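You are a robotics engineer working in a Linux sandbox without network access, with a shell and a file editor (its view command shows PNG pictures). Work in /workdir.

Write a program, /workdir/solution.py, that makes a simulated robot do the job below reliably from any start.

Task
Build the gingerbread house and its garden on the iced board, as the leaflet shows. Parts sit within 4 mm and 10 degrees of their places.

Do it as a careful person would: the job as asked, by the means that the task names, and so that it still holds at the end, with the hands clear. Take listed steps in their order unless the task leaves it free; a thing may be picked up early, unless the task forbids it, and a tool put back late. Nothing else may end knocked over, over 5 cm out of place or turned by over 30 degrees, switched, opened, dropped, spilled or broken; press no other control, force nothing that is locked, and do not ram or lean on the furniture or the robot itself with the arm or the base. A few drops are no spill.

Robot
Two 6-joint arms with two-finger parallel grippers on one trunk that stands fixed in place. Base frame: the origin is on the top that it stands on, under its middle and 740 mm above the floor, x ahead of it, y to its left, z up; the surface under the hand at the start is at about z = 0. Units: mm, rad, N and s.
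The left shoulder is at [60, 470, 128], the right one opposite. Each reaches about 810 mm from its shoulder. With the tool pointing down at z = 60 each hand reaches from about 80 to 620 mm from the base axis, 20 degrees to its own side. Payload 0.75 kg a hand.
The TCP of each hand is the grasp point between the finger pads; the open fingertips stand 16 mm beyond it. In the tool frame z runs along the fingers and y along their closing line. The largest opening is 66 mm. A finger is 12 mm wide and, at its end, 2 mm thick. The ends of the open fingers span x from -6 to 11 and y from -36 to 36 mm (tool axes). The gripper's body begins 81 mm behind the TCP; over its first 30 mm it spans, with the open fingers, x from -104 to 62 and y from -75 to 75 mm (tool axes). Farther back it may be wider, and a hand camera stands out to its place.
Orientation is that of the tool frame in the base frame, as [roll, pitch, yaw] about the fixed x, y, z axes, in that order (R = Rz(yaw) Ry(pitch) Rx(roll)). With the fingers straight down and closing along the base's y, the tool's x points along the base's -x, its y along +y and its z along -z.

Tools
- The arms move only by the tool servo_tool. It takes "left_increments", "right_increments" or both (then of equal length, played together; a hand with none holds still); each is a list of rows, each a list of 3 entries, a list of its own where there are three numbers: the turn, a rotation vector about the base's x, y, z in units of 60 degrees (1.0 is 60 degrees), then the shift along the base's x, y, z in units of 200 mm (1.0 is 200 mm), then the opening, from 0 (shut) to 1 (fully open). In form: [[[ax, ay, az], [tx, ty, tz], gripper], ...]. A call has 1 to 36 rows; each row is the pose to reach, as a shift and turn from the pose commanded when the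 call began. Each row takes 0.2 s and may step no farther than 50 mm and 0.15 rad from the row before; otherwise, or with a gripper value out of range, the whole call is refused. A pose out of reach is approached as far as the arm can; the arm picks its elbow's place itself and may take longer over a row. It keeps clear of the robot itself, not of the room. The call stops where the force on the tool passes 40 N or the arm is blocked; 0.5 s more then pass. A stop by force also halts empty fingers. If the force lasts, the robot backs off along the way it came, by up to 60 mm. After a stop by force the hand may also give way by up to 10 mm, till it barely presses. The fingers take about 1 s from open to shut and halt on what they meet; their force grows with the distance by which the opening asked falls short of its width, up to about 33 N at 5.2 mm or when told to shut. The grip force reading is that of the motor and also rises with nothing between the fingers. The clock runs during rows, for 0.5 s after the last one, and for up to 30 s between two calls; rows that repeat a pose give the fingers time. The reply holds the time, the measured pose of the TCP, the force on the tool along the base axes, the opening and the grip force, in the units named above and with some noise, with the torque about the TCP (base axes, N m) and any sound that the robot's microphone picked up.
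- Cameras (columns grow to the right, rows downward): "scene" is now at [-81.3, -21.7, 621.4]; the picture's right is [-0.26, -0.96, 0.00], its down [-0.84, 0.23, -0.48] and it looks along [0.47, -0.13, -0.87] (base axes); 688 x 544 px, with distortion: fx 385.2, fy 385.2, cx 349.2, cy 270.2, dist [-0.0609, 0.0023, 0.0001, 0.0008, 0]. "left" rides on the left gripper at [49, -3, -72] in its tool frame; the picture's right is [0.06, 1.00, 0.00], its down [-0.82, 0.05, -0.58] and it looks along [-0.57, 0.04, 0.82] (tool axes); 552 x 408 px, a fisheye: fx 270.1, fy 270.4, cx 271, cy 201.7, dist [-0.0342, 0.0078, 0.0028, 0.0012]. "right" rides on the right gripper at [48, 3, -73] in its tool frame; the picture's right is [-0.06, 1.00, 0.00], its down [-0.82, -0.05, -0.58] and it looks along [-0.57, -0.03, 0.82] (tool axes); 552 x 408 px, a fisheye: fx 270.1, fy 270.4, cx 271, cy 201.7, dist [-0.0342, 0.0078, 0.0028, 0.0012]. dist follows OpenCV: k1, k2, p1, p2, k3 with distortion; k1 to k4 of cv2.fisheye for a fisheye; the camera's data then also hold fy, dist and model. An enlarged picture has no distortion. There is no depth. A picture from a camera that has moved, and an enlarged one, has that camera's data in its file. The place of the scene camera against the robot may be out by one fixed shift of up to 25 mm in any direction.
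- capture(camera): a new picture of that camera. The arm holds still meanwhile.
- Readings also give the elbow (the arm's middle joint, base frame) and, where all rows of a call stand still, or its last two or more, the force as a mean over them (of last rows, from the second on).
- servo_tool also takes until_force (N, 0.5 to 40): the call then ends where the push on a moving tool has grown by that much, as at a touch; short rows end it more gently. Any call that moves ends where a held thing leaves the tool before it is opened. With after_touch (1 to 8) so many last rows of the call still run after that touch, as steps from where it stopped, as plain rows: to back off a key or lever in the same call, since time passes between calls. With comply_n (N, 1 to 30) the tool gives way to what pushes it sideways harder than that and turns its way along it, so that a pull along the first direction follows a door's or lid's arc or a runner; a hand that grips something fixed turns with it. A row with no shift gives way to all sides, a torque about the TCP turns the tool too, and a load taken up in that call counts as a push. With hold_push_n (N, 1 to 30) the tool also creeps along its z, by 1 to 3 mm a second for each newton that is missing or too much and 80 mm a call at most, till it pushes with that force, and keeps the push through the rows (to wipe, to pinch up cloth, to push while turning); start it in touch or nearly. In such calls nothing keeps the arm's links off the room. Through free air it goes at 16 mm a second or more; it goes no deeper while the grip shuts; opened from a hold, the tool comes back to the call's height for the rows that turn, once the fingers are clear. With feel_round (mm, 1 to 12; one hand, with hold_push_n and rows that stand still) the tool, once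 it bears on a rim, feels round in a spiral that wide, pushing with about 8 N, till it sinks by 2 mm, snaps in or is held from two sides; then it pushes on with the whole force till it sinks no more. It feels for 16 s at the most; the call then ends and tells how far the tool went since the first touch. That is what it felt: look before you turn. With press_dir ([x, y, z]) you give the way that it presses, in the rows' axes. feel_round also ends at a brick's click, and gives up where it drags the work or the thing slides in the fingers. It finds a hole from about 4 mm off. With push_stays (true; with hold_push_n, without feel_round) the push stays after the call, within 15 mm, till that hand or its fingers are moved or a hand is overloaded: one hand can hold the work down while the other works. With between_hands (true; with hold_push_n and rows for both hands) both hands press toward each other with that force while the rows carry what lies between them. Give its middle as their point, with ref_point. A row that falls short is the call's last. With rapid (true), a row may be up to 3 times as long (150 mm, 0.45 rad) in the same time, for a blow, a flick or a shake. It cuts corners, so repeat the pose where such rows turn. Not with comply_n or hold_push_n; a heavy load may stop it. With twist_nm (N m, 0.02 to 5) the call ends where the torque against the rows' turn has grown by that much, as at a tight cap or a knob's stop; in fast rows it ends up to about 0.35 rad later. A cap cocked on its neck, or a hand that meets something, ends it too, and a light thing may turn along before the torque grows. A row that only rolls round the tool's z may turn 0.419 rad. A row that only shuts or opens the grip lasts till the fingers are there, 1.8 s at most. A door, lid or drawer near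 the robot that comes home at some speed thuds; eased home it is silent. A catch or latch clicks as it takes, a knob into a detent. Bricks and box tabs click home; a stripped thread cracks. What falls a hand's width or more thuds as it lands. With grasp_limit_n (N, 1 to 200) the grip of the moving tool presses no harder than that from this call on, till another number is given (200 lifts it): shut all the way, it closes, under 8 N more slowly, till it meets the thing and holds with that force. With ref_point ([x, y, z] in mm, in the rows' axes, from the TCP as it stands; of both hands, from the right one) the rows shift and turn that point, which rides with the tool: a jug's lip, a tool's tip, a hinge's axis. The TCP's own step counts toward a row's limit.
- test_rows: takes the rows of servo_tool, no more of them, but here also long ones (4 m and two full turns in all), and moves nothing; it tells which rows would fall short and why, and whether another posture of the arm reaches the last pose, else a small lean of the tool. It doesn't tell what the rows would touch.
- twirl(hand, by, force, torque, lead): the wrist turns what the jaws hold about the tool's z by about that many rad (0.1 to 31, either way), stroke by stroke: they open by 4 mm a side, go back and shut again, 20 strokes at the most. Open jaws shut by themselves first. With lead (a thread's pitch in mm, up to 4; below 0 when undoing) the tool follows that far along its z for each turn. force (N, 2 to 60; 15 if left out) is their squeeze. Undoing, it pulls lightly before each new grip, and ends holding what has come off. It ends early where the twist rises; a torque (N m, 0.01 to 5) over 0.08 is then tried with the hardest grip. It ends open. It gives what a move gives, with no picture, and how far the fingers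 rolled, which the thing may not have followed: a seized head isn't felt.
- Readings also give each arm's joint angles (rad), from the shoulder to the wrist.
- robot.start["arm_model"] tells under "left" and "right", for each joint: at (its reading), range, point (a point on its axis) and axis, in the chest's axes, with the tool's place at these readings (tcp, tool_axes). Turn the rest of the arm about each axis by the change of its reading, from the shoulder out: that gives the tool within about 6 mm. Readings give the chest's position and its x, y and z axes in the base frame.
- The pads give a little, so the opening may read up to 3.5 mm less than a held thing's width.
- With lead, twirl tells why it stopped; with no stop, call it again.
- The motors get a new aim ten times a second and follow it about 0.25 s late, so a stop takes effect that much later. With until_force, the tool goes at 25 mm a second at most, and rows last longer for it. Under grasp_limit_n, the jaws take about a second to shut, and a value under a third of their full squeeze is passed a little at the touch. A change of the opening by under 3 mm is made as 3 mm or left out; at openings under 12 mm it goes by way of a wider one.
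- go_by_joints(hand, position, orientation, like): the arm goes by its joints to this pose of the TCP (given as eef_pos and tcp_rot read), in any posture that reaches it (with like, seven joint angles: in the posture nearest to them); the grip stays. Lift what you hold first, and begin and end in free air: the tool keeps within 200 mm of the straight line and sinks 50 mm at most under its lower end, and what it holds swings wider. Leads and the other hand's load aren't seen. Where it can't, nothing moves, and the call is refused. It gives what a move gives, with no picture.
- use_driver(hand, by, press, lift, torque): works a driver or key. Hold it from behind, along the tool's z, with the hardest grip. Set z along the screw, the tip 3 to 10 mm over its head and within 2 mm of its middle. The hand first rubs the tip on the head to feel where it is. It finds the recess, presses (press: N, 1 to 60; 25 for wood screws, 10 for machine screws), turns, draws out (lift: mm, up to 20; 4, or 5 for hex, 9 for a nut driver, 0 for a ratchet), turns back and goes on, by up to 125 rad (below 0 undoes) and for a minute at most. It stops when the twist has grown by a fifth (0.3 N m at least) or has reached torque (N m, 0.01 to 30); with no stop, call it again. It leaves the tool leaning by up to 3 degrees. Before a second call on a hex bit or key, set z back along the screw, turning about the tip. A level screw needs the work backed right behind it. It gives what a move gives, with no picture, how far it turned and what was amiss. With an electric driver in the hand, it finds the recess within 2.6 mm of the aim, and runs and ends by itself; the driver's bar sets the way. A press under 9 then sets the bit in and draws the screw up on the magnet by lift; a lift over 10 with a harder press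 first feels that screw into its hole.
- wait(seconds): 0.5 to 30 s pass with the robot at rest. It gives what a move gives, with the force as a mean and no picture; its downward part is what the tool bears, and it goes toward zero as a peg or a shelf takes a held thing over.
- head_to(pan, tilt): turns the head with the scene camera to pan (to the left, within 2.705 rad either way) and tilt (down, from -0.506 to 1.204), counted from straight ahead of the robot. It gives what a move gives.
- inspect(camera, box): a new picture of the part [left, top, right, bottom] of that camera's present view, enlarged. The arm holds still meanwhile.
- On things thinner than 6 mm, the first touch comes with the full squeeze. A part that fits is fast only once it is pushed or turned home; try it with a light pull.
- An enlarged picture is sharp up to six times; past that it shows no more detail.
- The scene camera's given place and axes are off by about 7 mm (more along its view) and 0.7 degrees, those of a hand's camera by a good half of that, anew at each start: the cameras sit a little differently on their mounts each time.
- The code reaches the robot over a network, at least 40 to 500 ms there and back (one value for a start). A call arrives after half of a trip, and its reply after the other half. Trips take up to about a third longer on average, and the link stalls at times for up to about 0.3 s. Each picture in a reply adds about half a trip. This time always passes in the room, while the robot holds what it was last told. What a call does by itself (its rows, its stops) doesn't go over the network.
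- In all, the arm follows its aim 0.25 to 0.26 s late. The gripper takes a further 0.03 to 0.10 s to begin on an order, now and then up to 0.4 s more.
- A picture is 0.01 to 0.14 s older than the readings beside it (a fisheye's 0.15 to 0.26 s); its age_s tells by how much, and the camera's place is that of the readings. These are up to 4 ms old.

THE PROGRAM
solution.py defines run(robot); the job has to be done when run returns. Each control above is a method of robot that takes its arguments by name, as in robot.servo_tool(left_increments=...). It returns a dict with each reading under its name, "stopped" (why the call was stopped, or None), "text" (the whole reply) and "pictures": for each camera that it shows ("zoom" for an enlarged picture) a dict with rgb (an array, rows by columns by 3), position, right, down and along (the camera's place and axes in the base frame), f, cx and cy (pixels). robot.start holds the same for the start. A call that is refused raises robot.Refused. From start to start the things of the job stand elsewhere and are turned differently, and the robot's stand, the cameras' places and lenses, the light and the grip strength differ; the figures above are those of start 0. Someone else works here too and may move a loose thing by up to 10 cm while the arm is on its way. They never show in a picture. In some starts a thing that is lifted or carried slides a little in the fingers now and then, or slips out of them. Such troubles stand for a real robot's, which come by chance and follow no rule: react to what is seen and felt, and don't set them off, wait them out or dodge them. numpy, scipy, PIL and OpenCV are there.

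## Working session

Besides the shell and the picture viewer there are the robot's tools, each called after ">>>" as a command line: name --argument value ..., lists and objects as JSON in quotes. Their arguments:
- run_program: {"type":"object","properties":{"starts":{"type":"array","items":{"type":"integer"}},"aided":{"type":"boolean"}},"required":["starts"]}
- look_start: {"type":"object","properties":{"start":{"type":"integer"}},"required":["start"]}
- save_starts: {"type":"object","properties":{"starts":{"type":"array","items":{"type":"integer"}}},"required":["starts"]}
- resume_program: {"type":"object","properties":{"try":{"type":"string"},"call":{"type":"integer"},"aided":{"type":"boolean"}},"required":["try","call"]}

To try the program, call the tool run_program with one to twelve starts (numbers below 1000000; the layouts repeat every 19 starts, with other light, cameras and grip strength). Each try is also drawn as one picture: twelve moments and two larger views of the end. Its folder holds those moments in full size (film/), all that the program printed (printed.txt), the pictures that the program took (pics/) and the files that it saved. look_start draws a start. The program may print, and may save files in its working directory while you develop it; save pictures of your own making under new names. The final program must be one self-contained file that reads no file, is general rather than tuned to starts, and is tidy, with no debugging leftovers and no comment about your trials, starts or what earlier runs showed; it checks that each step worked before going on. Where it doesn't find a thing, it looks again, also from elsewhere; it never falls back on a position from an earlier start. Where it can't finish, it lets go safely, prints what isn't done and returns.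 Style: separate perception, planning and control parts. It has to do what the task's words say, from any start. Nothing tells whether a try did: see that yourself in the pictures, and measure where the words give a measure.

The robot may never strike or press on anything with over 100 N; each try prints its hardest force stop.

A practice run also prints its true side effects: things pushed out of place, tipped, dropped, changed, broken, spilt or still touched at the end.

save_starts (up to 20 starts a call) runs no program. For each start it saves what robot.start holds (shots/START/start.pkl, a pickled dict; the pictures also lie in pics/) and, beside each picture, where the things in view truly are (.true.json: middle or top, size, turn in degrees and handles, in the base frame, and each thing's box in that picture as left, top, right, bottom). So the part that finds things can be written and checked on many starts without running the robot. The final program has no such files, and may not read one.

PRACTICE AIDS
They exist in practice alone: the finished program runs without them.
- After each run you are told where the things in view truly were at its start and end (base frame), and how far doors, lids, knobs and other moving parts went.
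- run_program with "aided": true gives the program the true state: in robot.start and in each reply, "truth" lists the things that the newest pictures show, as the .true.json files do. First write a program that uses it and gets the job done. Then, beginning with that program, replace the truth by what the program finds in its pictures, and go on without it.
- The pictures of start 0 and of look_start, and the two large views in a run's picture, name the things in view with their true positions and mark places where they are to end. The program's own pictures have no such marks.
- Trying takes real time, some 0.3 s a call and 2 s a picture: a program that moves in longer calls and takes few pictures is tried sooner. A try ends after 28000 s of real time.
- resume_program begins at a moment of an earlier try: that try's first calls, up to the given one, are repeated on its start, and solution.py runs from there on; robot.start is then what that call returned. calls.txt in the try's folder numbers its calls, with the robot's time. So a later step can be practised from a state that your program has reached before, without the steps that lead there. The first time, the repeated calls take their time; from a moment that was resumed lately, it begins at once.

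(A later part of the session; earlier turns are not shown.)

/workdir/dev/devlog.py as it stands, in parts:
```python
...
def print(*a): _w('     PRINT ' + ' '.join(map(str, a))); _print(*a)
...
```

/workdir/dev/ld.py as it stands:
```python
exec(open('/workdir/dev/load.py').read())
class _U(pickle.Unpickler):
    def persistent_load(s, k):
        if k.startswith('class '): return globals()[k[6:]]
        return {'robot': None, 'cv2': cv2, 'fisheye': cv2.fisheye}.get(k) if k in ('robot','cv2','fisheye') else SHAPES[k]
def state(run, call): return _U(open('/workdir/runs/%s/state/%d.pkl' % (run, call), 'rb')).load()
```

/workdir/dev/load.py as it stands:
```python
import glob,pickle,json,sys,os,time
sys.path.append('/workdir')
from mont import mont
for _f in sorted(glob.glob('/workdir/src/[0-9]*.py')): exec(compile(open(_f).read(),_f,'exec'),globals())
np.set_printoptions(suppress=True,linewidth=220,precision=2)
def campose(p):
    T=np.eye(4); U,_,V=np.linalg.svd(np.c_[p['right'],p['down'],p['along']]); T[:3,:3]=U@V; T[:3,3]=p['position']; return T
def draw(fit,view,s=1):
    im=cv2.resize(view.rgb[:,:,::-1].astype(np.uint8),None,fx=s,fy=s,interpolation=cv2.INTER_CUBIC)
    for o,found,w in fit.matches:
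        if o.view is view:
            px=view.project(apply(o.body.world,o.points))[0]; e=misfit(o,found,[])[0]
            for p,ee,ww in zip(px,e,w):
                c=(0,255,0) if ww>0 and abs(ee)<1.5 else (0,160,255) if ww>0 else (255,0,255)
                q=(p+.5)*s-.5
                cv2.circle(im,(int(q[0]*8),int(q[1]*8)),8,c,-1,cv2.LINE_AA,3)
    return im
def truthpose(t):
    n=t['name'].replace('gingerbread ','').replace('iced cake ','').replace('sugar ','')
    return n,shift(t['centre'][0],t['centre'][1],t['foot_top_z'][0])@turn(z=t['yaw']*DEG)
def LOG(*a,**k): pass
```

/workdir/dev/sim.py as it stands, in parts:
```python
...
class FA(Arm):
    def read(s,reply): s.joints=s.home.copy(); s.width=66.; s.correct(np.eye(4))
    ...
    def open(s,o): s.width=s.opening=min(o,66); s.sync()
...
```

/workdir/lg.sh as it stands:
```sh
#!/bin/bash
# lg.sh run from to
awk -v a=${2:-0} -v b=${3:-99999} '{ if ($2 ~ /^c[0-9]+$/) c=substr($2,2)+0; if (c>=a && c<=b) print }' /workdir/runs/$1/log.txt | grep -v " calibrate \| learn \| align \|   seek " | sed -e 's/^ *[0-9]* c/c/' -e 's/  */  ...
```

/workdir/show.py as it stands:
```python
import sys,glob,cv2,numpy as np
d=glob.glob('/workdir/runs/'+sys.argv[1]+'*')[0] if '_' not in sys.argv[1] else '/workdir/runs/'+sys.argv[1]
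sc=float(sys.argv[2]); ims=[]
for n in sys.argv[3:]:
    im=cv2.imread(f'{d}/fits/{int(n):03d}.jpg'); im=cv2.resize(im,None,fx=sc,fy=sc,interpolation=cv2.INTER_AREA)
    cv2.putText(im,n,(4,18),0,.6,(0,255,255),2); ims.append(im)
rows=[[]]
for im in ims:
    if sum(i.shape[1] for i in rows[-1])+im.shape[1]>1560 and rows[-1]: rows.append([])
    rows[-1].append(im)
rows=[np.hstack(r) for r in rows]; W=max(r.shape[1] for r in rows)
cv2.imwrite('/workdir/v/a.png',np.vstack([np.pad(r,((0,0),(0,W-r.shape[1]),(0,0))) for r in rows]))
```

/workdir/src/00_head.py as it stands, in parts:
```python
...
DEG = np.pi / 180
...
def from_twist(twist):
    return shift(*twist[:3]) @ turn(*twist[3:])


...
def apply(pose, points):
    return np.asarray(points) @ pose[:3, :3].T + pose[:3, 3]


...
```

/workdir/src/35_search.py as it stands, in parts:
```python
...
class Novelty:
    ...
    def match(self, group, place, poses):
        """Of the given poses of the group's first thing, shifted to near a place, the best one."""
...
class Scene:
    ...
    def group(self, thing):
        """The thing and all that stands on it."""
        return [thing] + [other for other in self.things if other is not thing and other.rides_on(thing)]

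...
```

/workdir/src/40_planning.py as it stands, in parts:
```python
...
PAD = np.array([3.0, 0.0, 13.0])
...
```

View /workdir/v/a.png

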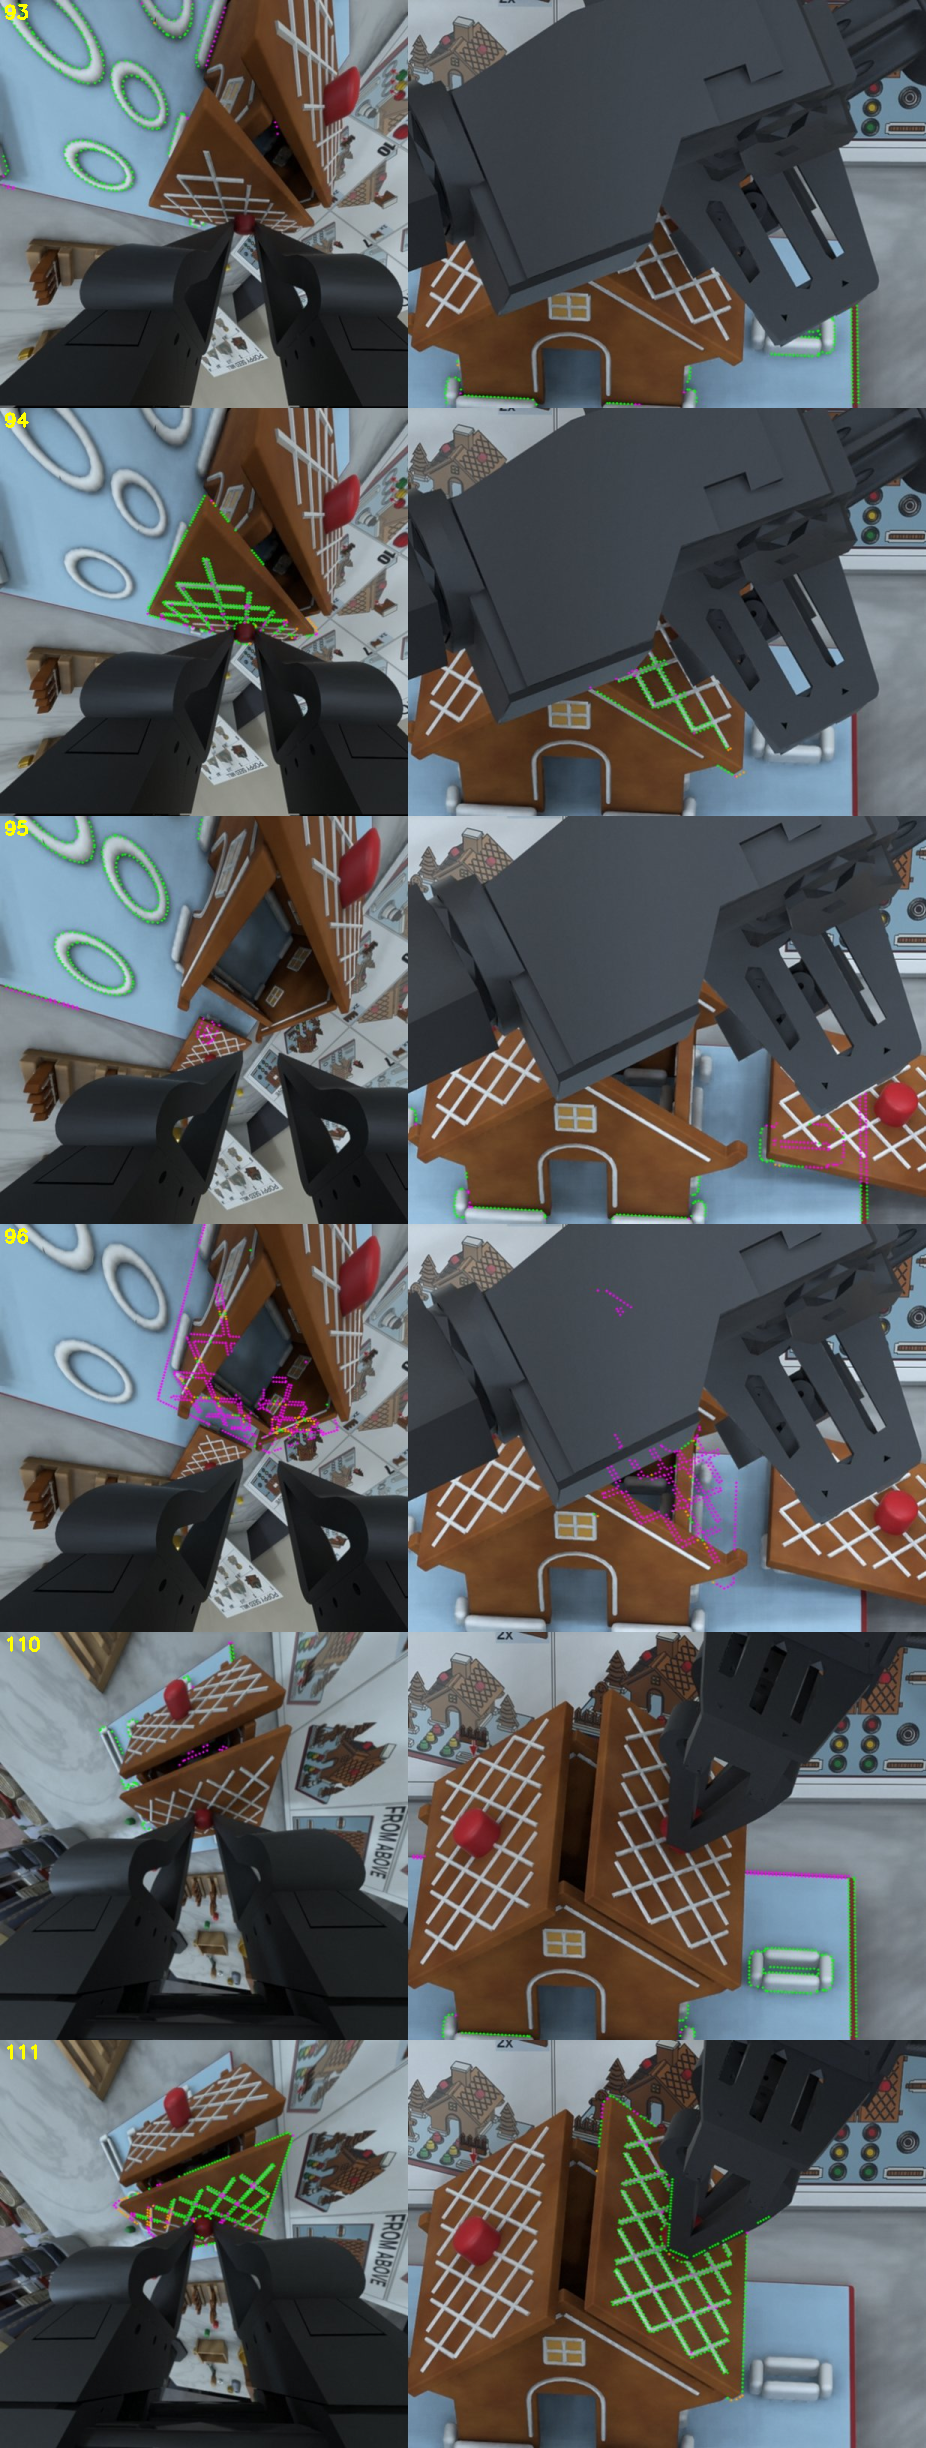

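```bash
cd /workdir; for r in 025_start56 025_start60 024_start43; do echo == $r; n=$(grep -n "roof didn't stay" runs/$r/log.txt | head -1 | cut -d: -f1); sed -n "$((n-9)),$((n))p" runs/$r/log.txt | sed -e 's/  */ /g' | cut -c1-200; done; for r in 026_start81 026_start86 026_start85; do echo == $r; n=$(grep -n "left the tool" runs/$r/log.txt | head -1 | cut -d: -f1); sed -n "$((n-5)),$((n))p" runs/$r/log.txt | sed -e 's/  */ /g' | cut -c1-200; done
```

```text
== 025_start56
 724 c283 locate roof True [ 0.4 0.2 -0.7 -0.9 -0.6 -0.5] corr [ 0.3 -3. 1.9 -0.1 0. 0. ] #111 130/183 | 447/517 0/0 26/38 ERR [ 1.8 0.8 -1.2] tilt 40/40
 732 c287 board [ 0.1 -0.5 -0. -0. 0. 0. ] corr [ 0. 0.2 0.7 0. -0.1 0. ] #112 339/348 | 201/252
 733 c287 seek [654, 647]
 733 c287 locate roof True [ 0.5 0.2 -0.5 -0.6 -0.2 -0.2] corr [ 0.5 -0.5 0.5 -0.2 -0.2 0.1] #113 334/454 | 478/522 0/0 24/42 ERR [0.8 0.5 0.1] tilt 40/40
 736 c288 settle right [ 0.6 0.8 -0.4 -0.2 -0.3 0. ]
 737 c289 lowered roof [ 5.9 -0.8 -1.4 -0.4 -0.6 -0.4]
 737 c289 lowered roof [ 5.9 -0.8 2.5 -0.4 -0.6 -0.4]
 745 c294 board [-0.1 0.4 0.3 -0. -0. 0.5] corr [ 0.3 -0.8 0.3 -0.1 -0.2 -0.2] #114 308/414 0/0 23/24 14/16 | 58/300 0/0 0/0 141/164
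 745 c294 locate roof False [-0.8 -0.4 -1.3 -1. 0.2 0.6] corr [ 0.2 -0.7 0.5 -0.1 -0.2 -0.2] #115 38/403 | 31/730 0/0 39/51 ERR [59.8 0.9 50.1] tilt 40/40
 PRINT right roof: the roof didn't stay
== 025_start60
 919 c275 locate roof True [-0. -0.1 -0.6 1.2 -0.4 0.8] corr [ 0.8 1.1 1.1 0.2 -0.1 -0. ] #79 148/186 | 609/629 38/45 0/0 ERR [ 0.9 -0.7 -1. ] tilt 40/40
 929 c279 board [-0. 0.1 0. -0. -0. -0. ] corr [-0.3 0.2 0.5 0. -0.1 0.1] #80 382/399 | 305/477
 930 c279 seek [670, 623]
 930 c279 locate roof True [ 0.1 -0.1 0.2 0.1 -0. 0. ] corr [ 0.4 0.7 0.8 0.1 -0.2 0. ] #81 138/181 | 562/583 38/42 0/0 ERR [ 1.2 0. -0.5] tilt 40/40
 930 c279 settle left [ 1.1 0.2 -1.5 0.2 -0.3 0. ]
 932 c280 lowered roof [-0.4 0.2 -0.2 0.3 0.2 0.1]
 933 c281 lowered roof [0.2 0. 0.6 0.3 0.1 0.1]
 940 c286 board [ 0.1 -0.2 0.1 0. -0. -0. ] corr [-0.2 -0.1 0.3 -0. -0.1 0.1] #82 346/465 | 206/475
 940 c286 locate roof False [ 0.2 0.1 -0.6 0.4 0.9 -0.4] corr [-0.1 -0.4 0.3 -0.1 -0.1 0.1] #83 20/544 | 31/743 41/48 0/0 ERR [-99.1 42.7 5.2] tilt 41/9
 PRINT left roof: the roof didn't stay
== 024_start43
 847 c258 locate roof True [-1.7 1. -1.1 0.3 0.5 0.1] corr [ 0.1 4. 0.1 -0.1 -0.2 0. ] #86 434/480 | 167/223 4/22 13/15 ERR [-1.8 -2.8 -0.7] tilt 39/40
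 863 c262 board [ 0.1 -0.5 0. 0. 0. 0. ] corr [-0.4 0.3 0.5 -0.2 -0.2 -0. ] #87 97/119 | 291/298
 865 c262 seek [831, 774]
 865 c262 locate roof True [ 1. 0.3 0.5 0.7 -0.2 -1. ] corr [ 0.3 1.2 0.2 -0.1 -0.2 -0.2] #88 342/426 | 596/652 40/47 0/0 ERR [-0.2 -1. -0.1] tilt 40/40
 869 c263 settle right [-0. 0.7 -1.6 0.3 -0. -0.2]
 872 c264 lowered roof [-1.4 -0.3 0.1 0.2 0.3 -0.1]
 875 c265 lowered roof [-0.4 -1. 1.9 -0.1 0.1 -0. ]
 885 c270 board [-0. -0.2 0. 0. 0. -0.1] corr [-0.5 0.1 0.3 -0.1 -0.2 0. ] #89 124/153 | 171/315
 885 c270 locate roof False [-0.1 1.7 -0.6 0.8 0.1 1.4] corr [-0.1 0.1 0.2 -0.1 -0.2 -0.1] #90 25/720 | 26/689 58/61 8/10 ERR [-60.7 4.2 50.4] tilt 40/40
 PRINT right roof: the roof didn't stay
== 026_start81
 853 c242 seek [866, 807]
 853 c242 confirm roof True [-0.1 -0.1 0. -0. 0. -0. ] #93 892/918
 865 c245 locate roof True [ 0.7 0.7 0.1 0. -0. -0.1] corr [ 0.8 0.3 1.1 -0.1 -0.1 0.1] #94 718/762 ERR [0.2 0.5 0.1] tilt 0/0
 868 c246 settle right [ 0.2 -0.2 -1.2 -0. 0.1 0.1]
 871 c247 gripped roof 16.40 18 [ 1.6 0.5 1.2 -0.2 -0.1 0.2]
 c248 !! stopped in row 4 (right hand): the held thing left the tool; the commanded pose is now the measured one stopped in row 4 (right hand): the held thing left the tool; the commanded pose is now 
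== 026_start86
 687 c208 seek [877, 818]
 687 c208 confirm roof True [ 0.1 0.1 -0. -0. 0. 0. ] #81 892/907
 698 c211 locate roof True [-0.7 -0.2 0. -0. -0. 0.2] corr [ 0.1 -0.1 0. 0.1 -0.1 -0. ] #82 266/302 ERR [-4. -0.2 0. ] tilt 0/0
 700 c212 settle left [-0.3 0.8 -0.6 0.1 -0.1 0.1]
 702 c213 gripped roof 16.40 18 [-0.3 0.9 0. 0. -0. 0.1]
 c216 !! stopped in row 4 (left hand): the held thing left the tool; the commanded pose is now the measured one stopped in row 4 (left hand): the held thing left the tool; the commanded pose is now th
== 026_start85
2300 c667 seek [48, 32]
2300 c667 confirm green gumdrop True [-0.1 0.1 -0. -0. -0. -0.4] #228 48/48
2308 c670 locate green gumdrop True [-0.2 -0.3 0. -0. 0. -0.4] corr [ 0. 0.1 0.1 -0. -0. -0. ] #229 87/87
2311 c671 settle right [ 0.3 -0.3 -0. 0.1 0. 0.1]
2313 c672 gripped green gumdrop 16.00 17.80 [ 0.2 -0.8 1.1 0.2 -0. 0.1]
 c674 !! stopped in row 36 (right hand): the held thing left the tool; the commanded pose is now the measured one stopped in row 36 (right hand): the held thing left the tool; the commanded pose is no
```

```bash
cd /workdir; cat > dev/st.py <<'E'
# st.py <glob> : statistics of settle/lowered/placed by part
import sys,glob,re,numpy as np,collections
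D=collections.defaultdict(list)
for g in sys.argv[1:]:
  for f in sorted(glob.glob('/workdir/runs/'+g+'/log.txt')):
    L=open(f).read().split('\n')
    for i,l in enumerate(L):
        m=re.match(r' *\d+ c(\d+) placed (.*?) \[(.*?)\]',l)
        if m:
            prev=[re.match(r' *\d+ c\d+ (settle|lowered) .*?\[(.*?)\]',x) for x in L[max(0,i-7):i]]
            prev=[np.array(p.group(2).split(),float)[:3] for p in prev if p][-3:]
            if len(prev)==3: D[m.group(2)].append(np.r_[np.concatenate(prev),np.array(m.group(3).split(),float)[:3]])
np.set_printoptions(precision=1,suppress=True,linewidth=200)
for k,v in D.items():
    v=np.array(v); print(k,len(v)); print('  mean',v.mean(0)); print('  sd  ',v.std(0)); print('  min ',v.min(0)); print('  max ',v.max(0))
E
python dev/st.py '023_*' '026_*'
```

```text
snowman 25
  mean [ 0.1  0.1 -0.8  0.  -0.1 -0.4 -0.1  0.   0.7  0.   0.1  1. ]
  sd   [0.6 0.5 0.7 0.7 0.7 1.  0.6 0.7 0.5 0.6 0.7 0.6]
  min  [-1.  -0.7 -2.9 -1.3 -1.3 -2.  -1.2 -1.3 -0.6 -1.  -1.2  0. ]
  max  [1.5 0.9 0.5 1.5 1.2 3.1 1.  2.5 1.6 0.9 2.2 1.5]
red gumdrop 47
  mean [ 0.   0.1 -0.4 -0.   0.1 -0.6 -0.1  0.1  0.6 -0.1  0.   0.1]
  sd   [0.6 0.5 1.1 0.8 0.7 0.9 0.6 0.7 0.6 0.7 0.8 0.2]
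  min  [-1.2 -0.9 -2.7 -1.3 -1.5 -2.3 -1.2 -1.5 -1.7 -1.4 -2.2 -0.2]
  max  [1.6 0.9 2.3 2.4 1.5 1.5 1.6 1.7 1.9 1.3 2.1 0.8]
yellow gumdrop 46
  mean [-0.1  0.  -0.8 -0.   0.3 -0.7 -0.3  0.1  0.7 -0.4  0.2  0.2]
  sd   [0.6 0.5 0.8 0.7 0.7 0.8 0.6 0.6 0.7 0.7 0.6 0.3]
  min  [-1.2 -1.3 -2.7 -1.6 -1.3 -2.5 -2.3 -1.4 -1.1 -1.9 -1.1 -0.5]
  max  [1.2 1.1 1.4 2.2 1.5 1.8 0.9 1.5 2.6 1.9 1.3 1. ]
window gable 22
  mean [-0.1 -0.2 -1.9 -0.  -0.  -0.8  0.1 -0.  -0.2  0.2  0.2  0.2]
  sd   [0.7 0.6 1.2 0.7 0.6 1.4 0.6 0.5 0.6 0.5 0.4 0.1]
  min  [-0.9 -1.5 -4.6 -1.  -0.9 -3.4 -0.7 -0.9 -1.2 -0.7 -0.3  0. ]
  max  [1.4 0.6 2.4 1.2 1.8 2.4 1.1 1.  1.6 1.1 1.3 0.4]
wall 44
  mean [ 0.1 -0.1 -0.3  0.1 -0.2 -0.4  0.1  0.1  0.7 -0.1  0.   0. ]
  sd   [0.8 0.7 1.3 0.7 0.7 1.4 0.9 0.7 0.7 1.2 0.8 0.1]
  min  [-1.7 -2.1 -2.6 -1.3 -1.5 -4.  -1.4 -1.1 -1.1 -3.1 -2.2 -0.2]
  max  [1.9 1.  4.  2.1 1.8 2.9 3.2 1.4 2.8 3.1 2.2 0.2]
door gable 22
  mean [ 0.1 -0.2 -1.  -0.2 -0.2 -1.1  0.2 -0.1  0.5  0.1 -0.1  0.1]
  sd   [0.6 0.5 0.8 0.7 0.6 1.6 0.7 0.7 1.2 0.5 0.5 0.1]
  min  [-1.  -1.  -3.2 -1.6 -1.2 -4.1 -1.3 -1.5 -0.7 -0.9 -1.5 -0.1]
  max  [1.5 0.7 0.6 1.2 1.  2.2 1.9 1.8 3.3 1.1 1.1 0.3]
roof 47
  mean [ 0.3 -0.1 -0.6  0.2  0.1 -0.1  0.2 -0.1  0.2  0.2  0.   0.4]
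  sd   [1.  0.6 1.  0.9 0.9 0.6 1.  0.8 0.8 0.6 1.1 0.4]
  min  [-2.4 -2.  -2.6 -1.9 -1.5 -1.2 -1.9 -2.3 -1.1 -1.6 -1.9 -0.4]
  max  [2.7 1.2 1.8 2.1 2.3 1.7 2.9 1.6 2.7 1.3 2.2 2.4]
chimney 21
  mean [-0.1  0.1 -0.8 -0.1  0.1 -0.7  0.2  0.1  0.9 -0.1  0.3  0.4]
  sd   [0.6 0.5 1.1 0.7 0.8 1.5 0.4 0.8 0.6 0.4 1.  0.3]
  min  [-1.1 -0.7 -2.3 -1.5 -1.4 -3.3 -0.7 -1.1 -0.4 -1.  -1.4  0. ]
  max  [1.3 1.  1.2 1.4 1.3 2.5 0.9 2.4 2.6 0.7 2.7 1.2]
tree 42
  mean [-0.1  0.1 -0.  -0.   0.1 -0.1  0.   0.3  0.4  0.2  0.4  0.4]
  sd   [0.7 0.7 0.8 0.6 0.6 0.8 0.6 0.5 0.5 0.6 0.5 0.2]
  min  [-1.5 -0.7 -1.6 -1.2 -1.  -1.8 -1.  -0.4 -0.3 -1.2 -0.7  0.1]
  max  [1.1 2.8 1.5 1.2 1.3 1.6 1.8 1.1 1.7 1.2 1.7 0.7]
man 21
  mean [-0.3  0.  -0.9 -0.   0.1 -0.5  0.1  0.   0.6  0.1 -0.   0.3]
  sd   [0.7 0.7 0.8 0.6 0.6 1.2 0.6 0.6 0.8 0.6 0.6 0.1]
  min  [-2.  -1.3 -2.7 -1.  -1.2 -3.4 -1.3 -0.9 -0.4 -1.1 -1.2  0.2]
  max  [0.9 1.5 0.4 1.1 1.2 2.2 0.9 1.  3.  1.  1.  0.4]
green gumdrop 42
  mean [ 0.1 -0.1 -0.8 -0.  -0.  -0.6 -0.1 -0.   0.8 -0.2  0.2  0.6]
  sd   [0.7 0.6 0.9 0.6 0.6 0.8 0.7 0.5 0.6 0.8 0.5 0.3]
  min  [-1.1 -1.6 -2.9 -1.6 -1.1 -3.4 -2.6 -0.9 -0.5 -1.8 -0.8 -0.1]
  max  [1.7 1.  0.8 1.5 1.8 1.1 1.1 1.4 3.2 1.3 1.7 1.1]
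fence 42
  mean [-0.   0.  -0.3 -0.1  0.1 -0.3 -0.1  0.1  0.8 -0.   0.2  0.3]
  sd   [0.7 0.6 0.9 0.6 0.6 1.1 0.6 0.5 0.7 0.7 0.5 0.2]
  min  [-1.1 -1.1 -3.  -1.4 -1.4 -3.1 -1.4 -0.8 -0.4 -1.8 -0.7  0. ]
  max  [1.5 1.8 1.7 1.1 0.9 2.8 1.1 1.1 2.9 1.4 1.6 0.6]
```

```bash
cd /workdir; for f in runs/*/log.txt; do awk -v f=$f '/ gripped /{g=$0} /left the tool/ && /!!/{split(g,a," "); print f, a[2],a[4],a[5],a[6], "|", $1,$2,$3,$4,$5,$6,$7,$8}' $f; done | sed 's/runs.//; s/.log.txt//' | cut -c1-120; echo; grep -c "has slid" runs/02[0-6]*/printed.txt | grep -v ":0"; ls runs | cut -c1-3 | uniq -c | tr '\n' ' '
```

```text
014_start7 c91 wall 4.80 6.80 | c121 !! stopped in row 11 (left hand):
019_start33 c223 roof 16.50 18 | c226 !! stopped in row 9 (left hand):
024_start42 c211 roof 16.60 18 | c213 !! stopped in row 12 (left hand):
026_start81 c247 roof 16.40 18 | c248 !! stopped in row 4 (right hand):
026_start83 c280 roof 16.40 18 | c297 !! stopped in row 16 (right hand):
026_start85 c672 green gumdrop 16.00 | c674 !! stopped in row 36 (right hand):
026_start86 c213 roof 16.40 18 | c216 !! stopped in row 4 (left hand):

runs/022_start38/printed.txt:2
runs/023_start49/printed.txt:1
runs/023_start52/printed.txt:2
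runs/023_start55/printed.txt:1
runs/024_start38/printed.txt:1
runs/024_start46/printed.txt:1
runs/025_start62/printed.txt:1
runs/026_start77/printed.txt:1
runs/026_start79/printed.txt:1
runs/026_start80/printed.txt:1
runs/026_start81/printed.txt:1
runs/026_start83/printed.txt:1
runs/026_start85/printed.txt:1
runs/026_start86/printed.txt:1
      1 012       3 013       4 014       1 015       1 016       4 017       6 018      10 019       1 020       1 022      10 023      12 024      10 025      12 026 
```

```bash
cd /workdir; cat build.sh; ls dev; cat dev/devtail.py 2>/dev/null | head -150
```

```text
#!/bin/bash
# usage: build.sh final | build.sh "dict(...)" [extra.py]
cd /workdir
if [ "$1" = final ]; then cat src/[0-9]*.py | grep -v '^ *LOG(' > solution.py
else (cat src/[0-9]*.py dev/devlog.py $2; echo "DEV = ${1:-dict()}") > solution.py; fi
python -c "import solution"
an2.py
an3.py
an4.py
armdata.pkl
armdata.py
armfit.py
armfit2.py
cal_board.py
cal_finger.py
cal_parts.py
calib.py
chk.py
creep.py
devlog.py
drops.py
ed.py
fake.py
fe.py
fe2.py
handeye.pkl
hyst.py
keepout.pkl
kin0.py
ld.py
lib0.py
load.py
mv.py
mv2.py
mv3.py
mv4.py
mv5.py
mv6.py
parked.py
probe.py
probe2.py
probe3.py
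probe4.py
rect.py
rp.py
sim.py
st.py
survey.py
surveyfit.pkl
t1.py
t10.py
t11.py
t2.py
t20.py
t21.py
t22.py
t23.py
t24.py
t25.py
t26.py
t27.py
t28.py
t3.py
t30.py
t31.py
t4.py
t40.py
t5.py
t6.py
t7.py
t8.py
t9.py
tr.py
world0.py
```

```bash
cd /workdir; cat > dev/slides.py <<'E'
import sys,glob,re,numpy as np
for f in sorted(glob.glob('/workdir/runs/0[12]*/log.txt')):
    if '017_' in f or '018_' in f: continue
    L=open(f).read().split('\n'); held=None; n=0; out=[]
    for l in L:
        m=re.match(r' *\d+ c(\d+) gripped (.*?) [\d.]+ ',l)
        if m: held=m.group(2); n+=1; k=0
        if ' placed ' in l or 'lowered' in l: held=None
        m=re.match(r' *\d+ c(\d+) locate (.*?) (True|False|None) \[(.*?)\]',l)
        if m and held==m.group(2):
            v=np.array(m.group(4).split(),float); k+=1
            if np.abs(v[:3]).max()>3.5 or np.abs(v[3:]).max()>4: out.append(f'#{n} {held} look{k} {m.group(3)[0]} {v[:3].round().astype(int)} {v[3:].round().astype(int)}')
        if 'left the tool' in l and '!!' in l: out.append(f'#{n} {held} OUT')
    if n: print(f.split('/')[-2],n,'; '.join(out))
E
python dev/slides.py; cat dev/devlog.py
```

```text
012_start4 2 
013_start0 4 
013_start4 4 
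013_start7 4 
014_start0 3 #3 wall look9 T [ 6  0 -8] [ 0 -4  0]; #3 wall look11 F [11  3 -9] [  0 -10  -2]; #3 wall look12 F [ 12   3 -10] [  0 -10  -2]
014_start1 4 #2 wall look1 T [-5  0 -5] [0 2 0]
014_start4 6 #2 wall look2 T [ 3  0 -5] [ 0 -1  0]; #3 wall look1 T [-1  0 -5] [0 2 0]
014_start7 2 #2 wall look1 T [-3 -1 -4] [-1 -1  0]; #2 wall OUT
019_start20 20 #9 tree look1 T [-1  0  4] [ 0 -1  0]
019_start21 22 
019_start22 21 
019_start24 21 
019_start25 20 #9 tree look1 T [ 1  1 -4] [0 0 0]
019_start27 20 
019_start28 23 #10 chimney look1 T [ 0  2 -3] [-4  0 -1]; #10 chimney look2 T [0 3 1] [4 0 1]
019_start29 7 #6 roof look1 T [ 0  0 -4] [0 1 0]; #7 chimney look6 T [-3  0 -1] [0 4 0]
019_start33 20 #5 roof look1 T [ 1  0 -4] [ 2 -2  0]; #6 roof OUT
019_start37 5 
020_start37 4 
022_start38 10 #3 tree look1 T [ 0 -1  4] [-1  0  1]
023_start40 22 
023_start47 23 
023_start48 21 #10 tree look1 T [-1  0  4] [0 0 0]
023_start49 20 #9 tree look1 T [-1  0  4] [ 0 -1  0]
023_start50 20 #6 roof look1 T [ 4 -1 -2] [-1 -4  0]; #9 tree look1 T [ 3  1 -6] [ 1 -2  1]
023_start51 21 
023_start52 20 #19 fence look1 T [ 0  0 -4] [0 0 0]; #19 fence look2 T [ 0  0 -4] [0 0 0]; #20 fence look1 T [ 0  0 -8] [1 1 0]
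023_start53 20 
023_start54 20 
023_start55 21 #5 roof look1 T [ 0  0 -5] [ 1 -1  3]; #8 chimney look2 T [ 0 -1 -5] [-1  0  0]; #10 tree look1 T [0 0 4] [ 0 -1  0]
024_start38 7 #1 tree look3 T [  4   2 -11] [ 2 -4  1]
024_start39 5 #5 snowman look5 F [ 1  0 -1] [-1 -4  0]
024_start40 6 #1 snowman look2 F [-4 -2 -7] [-3  6  0]; #1 snowman look3 F [-5 -1 -7] [-3  8  0]; #1 snowman look4 F [-5 -1 -7] [-3  8  0]; #1 snowman look5 F [-4 -1 -7] [-3  6  0]; #1 snowman look6 F [-4 -1 -2] [-5 17  0]; #1 snowman look7 F [-4 -1 -7] [-3  6  0]; #1 snowman look8 F [-4 -1 -7] [-2  6  0]; #1 snowman look9 F [-3 -1 -1] [-4 17  0]; #1 snowman look10 F [-4 -1 -4] [-2  5  0]; #1 snowman look12 F [-4 -1 -1] [-5 17  0]; #1 snowman look13 T [-4 -1 -7] [-3  7  0]; #1 snowman look14 T [  6   2 -23] [ 3 -7  0]
024_start41 7 
024_start42 10 #6 roof OUT
024_start43 9 
024_start44 10 #9 chimney look1 T [ 0 -4 -3] [-2  0  0]
024_start45 8 
024_start46 10 #4 wall look1 T [-3  0 -3] [0 5 0]
024_start47 14 #6 window gable look1 T [-1  0  7] [0 1 0]; #14 chimney look2 T [ 0 -4 -1] [ 0  0 -1]
024_start48 8 #8 fence look1 F [ 0  0 -4] [0 0 0]; #8 fence look2 F [ 0  0 -4] [-1  0  0]; #8 fence look3 F [ 0  0 -4] [ 0  0 -1]; #8 fence look4 F [ 0  0 -4] [0 0 0]
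024_start49 10 
025_start56 10 #8 roof look1 T [3 0 0] [  0 -18  -1]
025_start57 3 #1 window gable look1 T [-1  4  0] [3 0 0]; #2 window gable look1 T [-2  4  0] [2 0 0]; #3 window gable look2 F [ 2 25  0] [  0   0 -14]; #3 window gable look3 T [10 20  0] [ 0  0 -1]; #3 window gable look4 T [ 8 19  0] [ 0  0 -1]
025_start58 9 
025_start59 11 
025_start60 7 #4 door gable look1 T [  0  -1 -19] [0 0 0]
025_start61 10 
025_start62 10 #4 wall look1 T [ 4  0 -4] [ 0 -8 -1]; #7 roof look1 T [ 2  0 -7] [ 0 -1 -3]
025_start63 7 
025_start64 10 
025_start65 9 
026_start75 20 #9 tree look1 T [-1  1  4] [0 0 0]
026_start76 20 
026_start77 20 #1 window gable look2 T [ 0  0 -4] [0 0 0]
026_start78 22 #9 roof look1 T [ 1  1 -8] [ 0  0 -2]; #10 chimney look1 T [ 0  0 -7] [0 2 0]
026_start79 21 #3 wall look1 T [-3  0 -9] [0 3 1]; #10 tree look1 T [4 0 2] [ 0 -5 -1]
026_start80 20 
026_start81 21 #3 wall look2 T [-7  0 -3] [1 5 1]; #3 wall look3 T [7 0 4] [ 0 -6  0]; #6 roof OUT; #10 tree look1 T [-1  1 -8] [1 1 0]
026_start82 20 
026_start83 7 #1 window gable look1 T [-1  0 -6] [0 0 0]; #1 window gable look2 T [  6  -1 -11] [-1 -3  0]; #7 None OUT
026_start84 20 
026_start85 24 #21 green gumdrop OUT
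026_start86 21 #5 roof OUT; #10 tree look1 T [-1  0  4] [ 0 -1  0]


import time as _time, pickle as _pickle, os as _os, traceback as _tb
np.set_printoptions(suppress=True, linewidth=220, precision=1)
_S = dict(n=0, t0=_time.time(), robot=None, steps=0)
def _fmt(a):
    if isinstance(a, (float, np.floating)): return '%.2f' % a
    return str(a)
def _w(line):
    with open('log.txt', 'a') as f: f.write(line + '\n')
def _draw(fit, view):
    im = np.ascontiguousarray(view.rgb[:, :, ::-1].astype(np.uint8))
    for o, found, w in fit.matches:
        if o.view is view:
            px = view.project(apply(o.body.world, o.points))[0]; e = misfit(o, found, [])[0] - fit.swellings.get(o[:2], 0)
            for p, ee, ww in zip(px, e, w):
                c = (0, 255, 0) if ww > 0 and abs(ee) < max(1.5, 0.6 * view.f / view.project(o.body.centre)[1]) else (0, 160, 255) if ww > 0 else (255, 0, 255)
                cv2.circle(im, (int(p[0] * 8), int(p[1] * 8)), 8, c, -1, cv2.LINE_AA, 3)
    return cv2.resize(im, (int(im.shape[1] * 544 / im.shape[0]), 544))
def _true(part):
    T = _S['robot'].truth; job = _S.get('job')
    b = [t for t in T if 'board' in t['name']]; c = [t for t in T if t['name'].endswith(part.name) or part.name + ' ' in t['name']]
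    if b and job: _S['off'] = np.r_[np.array(b[0]['centre'])[:2] - job.scene.board.centre[:2], 0]
    if not c or 'off' not in _S: return ''
    t = min(c, key=lambda t: np.linalg.norm(np.array(t['centre']) - part.centre - _S['off']))
    e = (part.centre + _S['off'] - t['centre']) @ part.world[:3, :3]
    return ' ERR %s tilt %.0f/%s' % (e.round(1), np.degrees(np.arccos(min(part.world[2, 2], 1))), t['tilt'])
def LOG(tag, *a, fit=None, arm=None, job=None, part=None):
    R = _S['robot']
    if tag == 'move':
        with open('moves.pkl', 'ab') as f: _pickle.dump((R.n, *a), f)
        return
    if tag == 'shot':
        _os.makedirs('shots', exist_ok=True)
        with open('shots/%03d.pkl' % (_S['n'] + 1), 'wb') as f: _P(f).dump((*a, R.truth))
        return
    line = '%4d c%d %s ' % (_time.time() - _S['t0'], R.n, tag) + ' '.join(map(_fmt, a))
    if arm is not None: line += ' corr ' + str(between(arm.model.tool(arm.joints), arm.tool.pose) / np.repeat([1, DEG], 3))
    if fit is not None:
        _S['n'] += 1
        line += ' #%d ' % _S['n'] + ' | '.join(' '.join('%d/%d' % fit.support(t, v) for t in ts[:4]) for v, ts in fit.sights)
        _os.makedirs('fits', exist_ok=True)
        cv2.imwrite('fits/%03d.jpg' % _S['n'], np.hstack([_draw(fit, v) for v, _ in fit.sights]), [1, 85])
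    if part is not None and R.truth: line += _true(part)
    if job is not None:
        _S['job'] = job
        _S['steps'] += 1
        _os.makedirs('state', exist_ok=True)
        with open('state/%d.pkl' % R.n, 'wb') as f: _P(f).dump(job)
        if _S['steps'] > DEV.get('steps', 999): _w(line); raise _Done
    _w(line)
class _Done(Exception): pass
class _P(_pickle.Pickler):
    def persistent_id(s, o):
        if o is _S['robot']: return 'robot'
        if isinstance(o, Shape): return next(k for k, v in SHAPES.items() if v is o)
        if isinstance(o, type) and globals().get(o.__name__) is o: return 'class ' + o.__name__
        if o is cv2: return 'cv2'
        if o is cv2.fisheye: return 'fisheye'
    def reducer_override(s, o):
        if isinstance(o, View): return View, (dict(f=o.f, cx=o.middle[0], cy=o.middle[1], rgb=o.rgb.astype(np.uint8)), o.camera, o.cast, o.mount)
        if isinstance(o, np.ndarray) and o.shape == tuple(Heights.SIZE) and o.dtype == np.float32: return np.asarray, (o.astype(np.int16), np.dtype('float32'))
        return NotImplemented
_vi = View.__init__
def _vi2(s, p, c, cast, m=None): _vi(s, p, c, cast, m); s.cast = cast
View.__init__ = _vi2
class _U(_pickle.Unpickler):
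    def persistent_load(s, k):
        if k.startswith('class '): return globals()[k[6:]]
        return {'robot': _S['robot'], 'cv2': cv2, 'fisheye': cv2.fisheye}.get(k) or SHAPES[k]
class _Robot:
    def __init__(s, r): s.r = r; s.n = DEV.get('call', 0); s.start = r.start; s.Refused = r.Refused; s.spent = 0; s.truth = {}
    def drop(s, k):
        key = next(key for key in k if key.endswith('increments')); rows = k[key]; job = _S.get('job')
        arm = job and next(a for a in job.arms if key.startswith(a.side))
        if not (arm and arm.cargo and arm.opening == 0 and len(rows) > 2): return None
        rng = _S.setdefault('rng', np.random.default_rng(int(abs(s.start['left_eef_pos'][0] * 1000 + s.start['right_eef_pos'][1] * 77)) + s.n))
        fate = _S.setdefault('fate', {}); part = arm.cargo
        if id(part) not in fate: fate[id(part)] = int(rng.integers(2, 30)) if rng.random() < DEV['drop'](part.name) else 1e9
        at = fate[id(part)]; fate[id(part)] -= len(rows)
        if at >= len(rows): return None
        fate[id(part)] = 1e9; wide = min((arm.width + 14) / 66, 1)
        rows = rows[:at] + [[r[0], r[1], wide] for r in (rows[at:] + rows[-1:] * 2)[:2]]
        s.r.servo_tool(**{key: rows}); r = s.r.servo_tool(**{key: [[[0, 0, 0], [0, 0, 0], wide]] * 2 + [[[0, 0, 0], [0, 0, 0], 0]]}); s.n += 2
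        _w('     c%d DROP %s at %s' % (s.n, part.name, r[arm.side + '_eef_pos']))
        return dict(r, stopped='dropped for a test')
    def __getattr__(s, name):
        def call(**k):
            t = _time.time()
            if name == 'servo_tool' and DEV.get('drop') and (r := s.drop(k)): return r
            try: r = getattr(s.r, name)(**k)
            finally: s.n += 1; s.spent += _time.time() - t
            extra = [l for l in r['text'].split('\n') if not l.startswith(('left', 'right', 'time_s', 'chest', 'head pan')) and name in ('servo_tool', 'go_by_joints') and l.strip()]
            if r.get('stopped') or extra: _w('     c%d !! %s %s' % (s.n, r.get('stopped'), ' / '.join(extra)[:300]))
            if 'truth' in r:
                s.truth = r['truth']
                with open('truth.pkl', 'ab') as f: _pickle.dump((s.n, r['truth']), f)
            return r
        return call
_run, _print = run, print
def print(*a): _w('     PRINT ' + ' '.join(map(str, a))); _print(*a)
def run(robot):
    R = _S['robot'] = _Robot(robot)
    try:
        if 'resume' in DEV:
            job = _U(open('/workdir/runs/%s/state/%d.pkl' % (DEV['resume'], DEV['call']), 'rb')).load()
            DEV.get('then', lambda job: print(job.build()))(job)
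        else: DEV.get('run', _run)(R)
    except _Done: pass
    except Exception: _w(_tb.format_exc()); raise
    finally: print('real %.0f s, robot calls %.0f s, cpu %.0f s' % (_time.time() - _S['t0'], R.spent, _time.process_time()))
```

```bash
cd /workdir; cat > dev/slides2.py <<'E'
exec(open('/workdir/dev/ld.py').read())
import glob,re
np.set_printoptions(precision=0,suppress=True)
for f in sorted(glob.glob('/workdir/runs/0[12]*/log.txt')):
    if '017_' in f or '018_' in f or '014_' in f: continue
    L=open(f).read().split('\n'); held=None; G=None
    for l in L:
        m=re.match(r' *\d+ c(\d+) plan (.*?) (left|right) (\w+) [\d.]+ \[(.*?)\]',l)
        if m: G=from_twist(np.array(m.group(5).split(),float)); k=-1
        m=re.match(r' *\d+ c(\d+) gripped (.*?) [\d.]+ [\d.]+ \[(.*?)\]',l)
        if m: held=m.group(2); k+=1; miss=m.group(3).split()[:3]
        if ' placed ' in l or 'lowered' in l: held=None
        m=re.match(r' *\d+ c(\d+) locate (.*?) (True) \[(.*?)\]',l)
        if m and held==m.group(2) and k==0:
            v=np.array(m.group(4).split(),float)
            if np.abs(v[:3]).max()>3.5 and v[2]<2.5:
                c=apply(G,PAD); d=v[:3]+np.cross(v[3:]*DEG,c)
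                print(f.split('/')[-2],held,'slide in tool',d@G[:3,:3],'turn',v[3:]@G[:3,:3],'down in tool',-10*G[2,:3])
        if 'left the tool' in l and '!!' in l: print(f.split('/')[-2],held,'OUT','down in tool',-10*G[2,:3],miss)
E
python dev/slides2.py
```

```text
019_start29 roof slide in tool [-2. -0.  3.] turn [-0.  1. -0.] down in tool [-4. -0.  9.]
019_start33 roof slide in tool [-1.  0.  4.] turn [2. 2. 0.] down in tool [-4.  0.  9.]
019_start33 roof OUT down in tool [ 0.  0. 10.] ['0.4', '0.9', '-0.6']
023_start50 roof slide in tool [-1. -1.  4.] turn [ 1. -4. -0.] down in tool [ 6. -0.  8.]
023_start52 fence slide in tool [0. 0. 4.] turn [ 0. -0. -0.] down in tool [ 0. -0. 10.]
023_start52 fence slide in tool [ 0. -0.  4.] turn [-0. -0.  0.] down in tool [ 0. -0. 10.]
023_start52 fence slide in tool [ 0. -0.  7.] turn [ 1. -1.  0.] down in tool [-0. -0. 10.]
023_start55 roof slide in tool [-2.  0.  5.] turn [ 2.  1. -2.] down in tool [-4.  0.  9.]
023_start55 chimney slide in tool [-2. -0.  4.] turn [-1.  0. -1.] down in tool [-5. -0.  9.]
024_start40 snowman slide in tool [-3.  0.  7.] turn [-1. -8.  0.] down in tool [-0.  0. 10.]
024_start42 roof OUT down in tool [-4. -0.  9.] ['0.9', '0.7', '1.6']
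024_start44 chimney slide in tool [-2. -0.  4.] turn [-0.  2.  0.] down in tool [-9.  0.  4.]
024_start47 chimney slide in tool [-2.  1.  3.] turn [1. 0. 0.] down in tool [7. 0. 7.]
025_start57 window gable slide in tool [  2.  -1. -22.] turn [-0. -1.  0.] down in tool [  0. -10.   0.]
025_start57 window gable slide in tool [  0.  -1. -20.] turn [-0. -1.  0.] down in tool [  0. -10.   0.]
025_start60 door gable slide in tool [-6.  0. 18.] turn [ 0. -0.  0.] down in tool [-3. -0.  9.]
025_start62 wall slide in tool [-1. -0.  2.] turn [0. 8. 0.] down in tool [8. 0. 6.]
025_start62 roof slide in tool [1. 0. 7.] turn [ 1. -1.  3.] down in tool [4. 0. 9.]
026_start77 window gable slide in tool [ 3. -0.  2.] turn [ 0.  0. -0.] down in tool [ 7. -0.  7.]
026_start78 roof slide in tool [5. 0. 6.] turn [ 1. -0.  1.] down in tool [8. 0. 7.]
026_start78 chimney slide in tool [5. 0. 5.] turn [ 1.  2. -0.] down in tool [ 7. -0.  7.]
026_start79 wall slide in tool [ 7. -0.  3.] turn [-1.  3. -0.] down in tool [ 9. -0.  5.]
026_start81 wall slide in tool [2. 0. 6.] turn [ 0. -5. -1.] down in tool [8. 0. 6.]
026_start81 roof OUT down in tool [ 6. -0.  8.] ['1.6', '0.5', '1.2']
026_start83 window gable slide in tool [-3.  0.  5.] turn [ 0. -0.  0.] down in tool [-3. -0.  9.]
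026_start83 window gable slide in tool [-2.  0. 11.] turn [-1.  3. -0.] down in tool [-3. -0.  9.]
026_start83 None OUT down in tool [4. 0. 9.] ['0.1', '-1.', '0.9']
026_start85 green gumdrop OUT down in tool [-0.  0. 10.] ['0.2', '-0.8', '1.1']
026_start86 roof OUT down in tool [ 4. -0.  9.] ['-0.3', '0.9', '0.']
```

```bash
cd /workdir; ./lg.sh 025_start56 270 290 170; python show.py 025_start56 0.6 113 115; cat dev/ld.py; cat > /tmp/a.py <<'E'
exec(open('/workdir/dev/ld.py').read())
E
```

```text
c270 confirm door gable True [0.2 0. -0.1 0.1 0.1 0.1] #105 246/259
c270 agreement window gable 0.88 inf
c271 confirm window gable True [-0. -0.2 -0. -0. 0.1 0.1] #106 242/247
c271 agreement roof 0.77 inf
c272 confirm roof True [0.1 -0.1 -0.1 -0. 0. -0.] #107 751/785
c272 step right roof
c272 plan roof right seat 0.87 [-9.7 2.6 22. 2.9 -0.4 0.9] 30
c273 confirm roof True [0. 0. -0.1 0. -0. -0.] #108 899/920
c276 locate roof True [-0.4 -0.2 0. -0. 0. 0.1] corr [-0.6 -0.1 0.7 0.1 -0.1 0.1] #109 470/501 ERR [-1.1 -4. -0.] tilt 0/0
c277 settle right [-0.7 -0.5 0.3 0.2 0.1 0.2]
c278 gripped roof 16.70 18 [-0.5 0. 0.9 -0. 0.6 -0.]
c283 board [-0.1 0.1 0.1 0. 0. 0.] corr [-0.2 0.1 0. -0. -0.1 -0.] #110 50/57 | 452/463
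c283 locate roof True [0.4 0.2 -0.7 -0.9 -0.6 -0.5] corr [0.3 -3. 1.9 -0.1 0. 0.] #111 130/183 | 447/517 0/0 26/38 ERR [1.8 0.8 -1.2] tilt 40/40
c287 board [0.1 -0.5 -0. -0. 0. 0.] corr [0. 0.2 0.7 0. -0.1 0.] #112 339/348 | 201/252
c287 locate roof True [0.5 0.2 -0.5 -0.6 -0.2 -0.2] corr [0.5 -0.5 0.5 -0.2 -0.2 0.1] #113 334/454 | 478/522 0/0 24/42 ERR [0.8 0.5 0.1] tilt 40/40
c288 settle right [0.6 0.8 -0.4 -0.2 -0.3 0.]
c289 lowered roof [5.9 -0.8 -1.4 -0.4 -0.6 -0.4]
c289 lowered roof [5.9 -0.8 2.5 -0.4 -0.6 -0.4]
exec(open('/workdir/dev/load.py').read())
class _U(pickle.Unpickler):
    def persistent_load(s, k):
        if k.startswith('class '): return globals()[k[6:]]
        return {'robot': None, 'cv2': cv2, 'fisheye': cv2.fisheye}.get(k) if k in ('robot','cv2','fisheye') else SHAPES[k]
def state(run, call): return _U(open('/workdir/runs/%s/state/%d.pkl' % (run, call), 'rb')).load()
```

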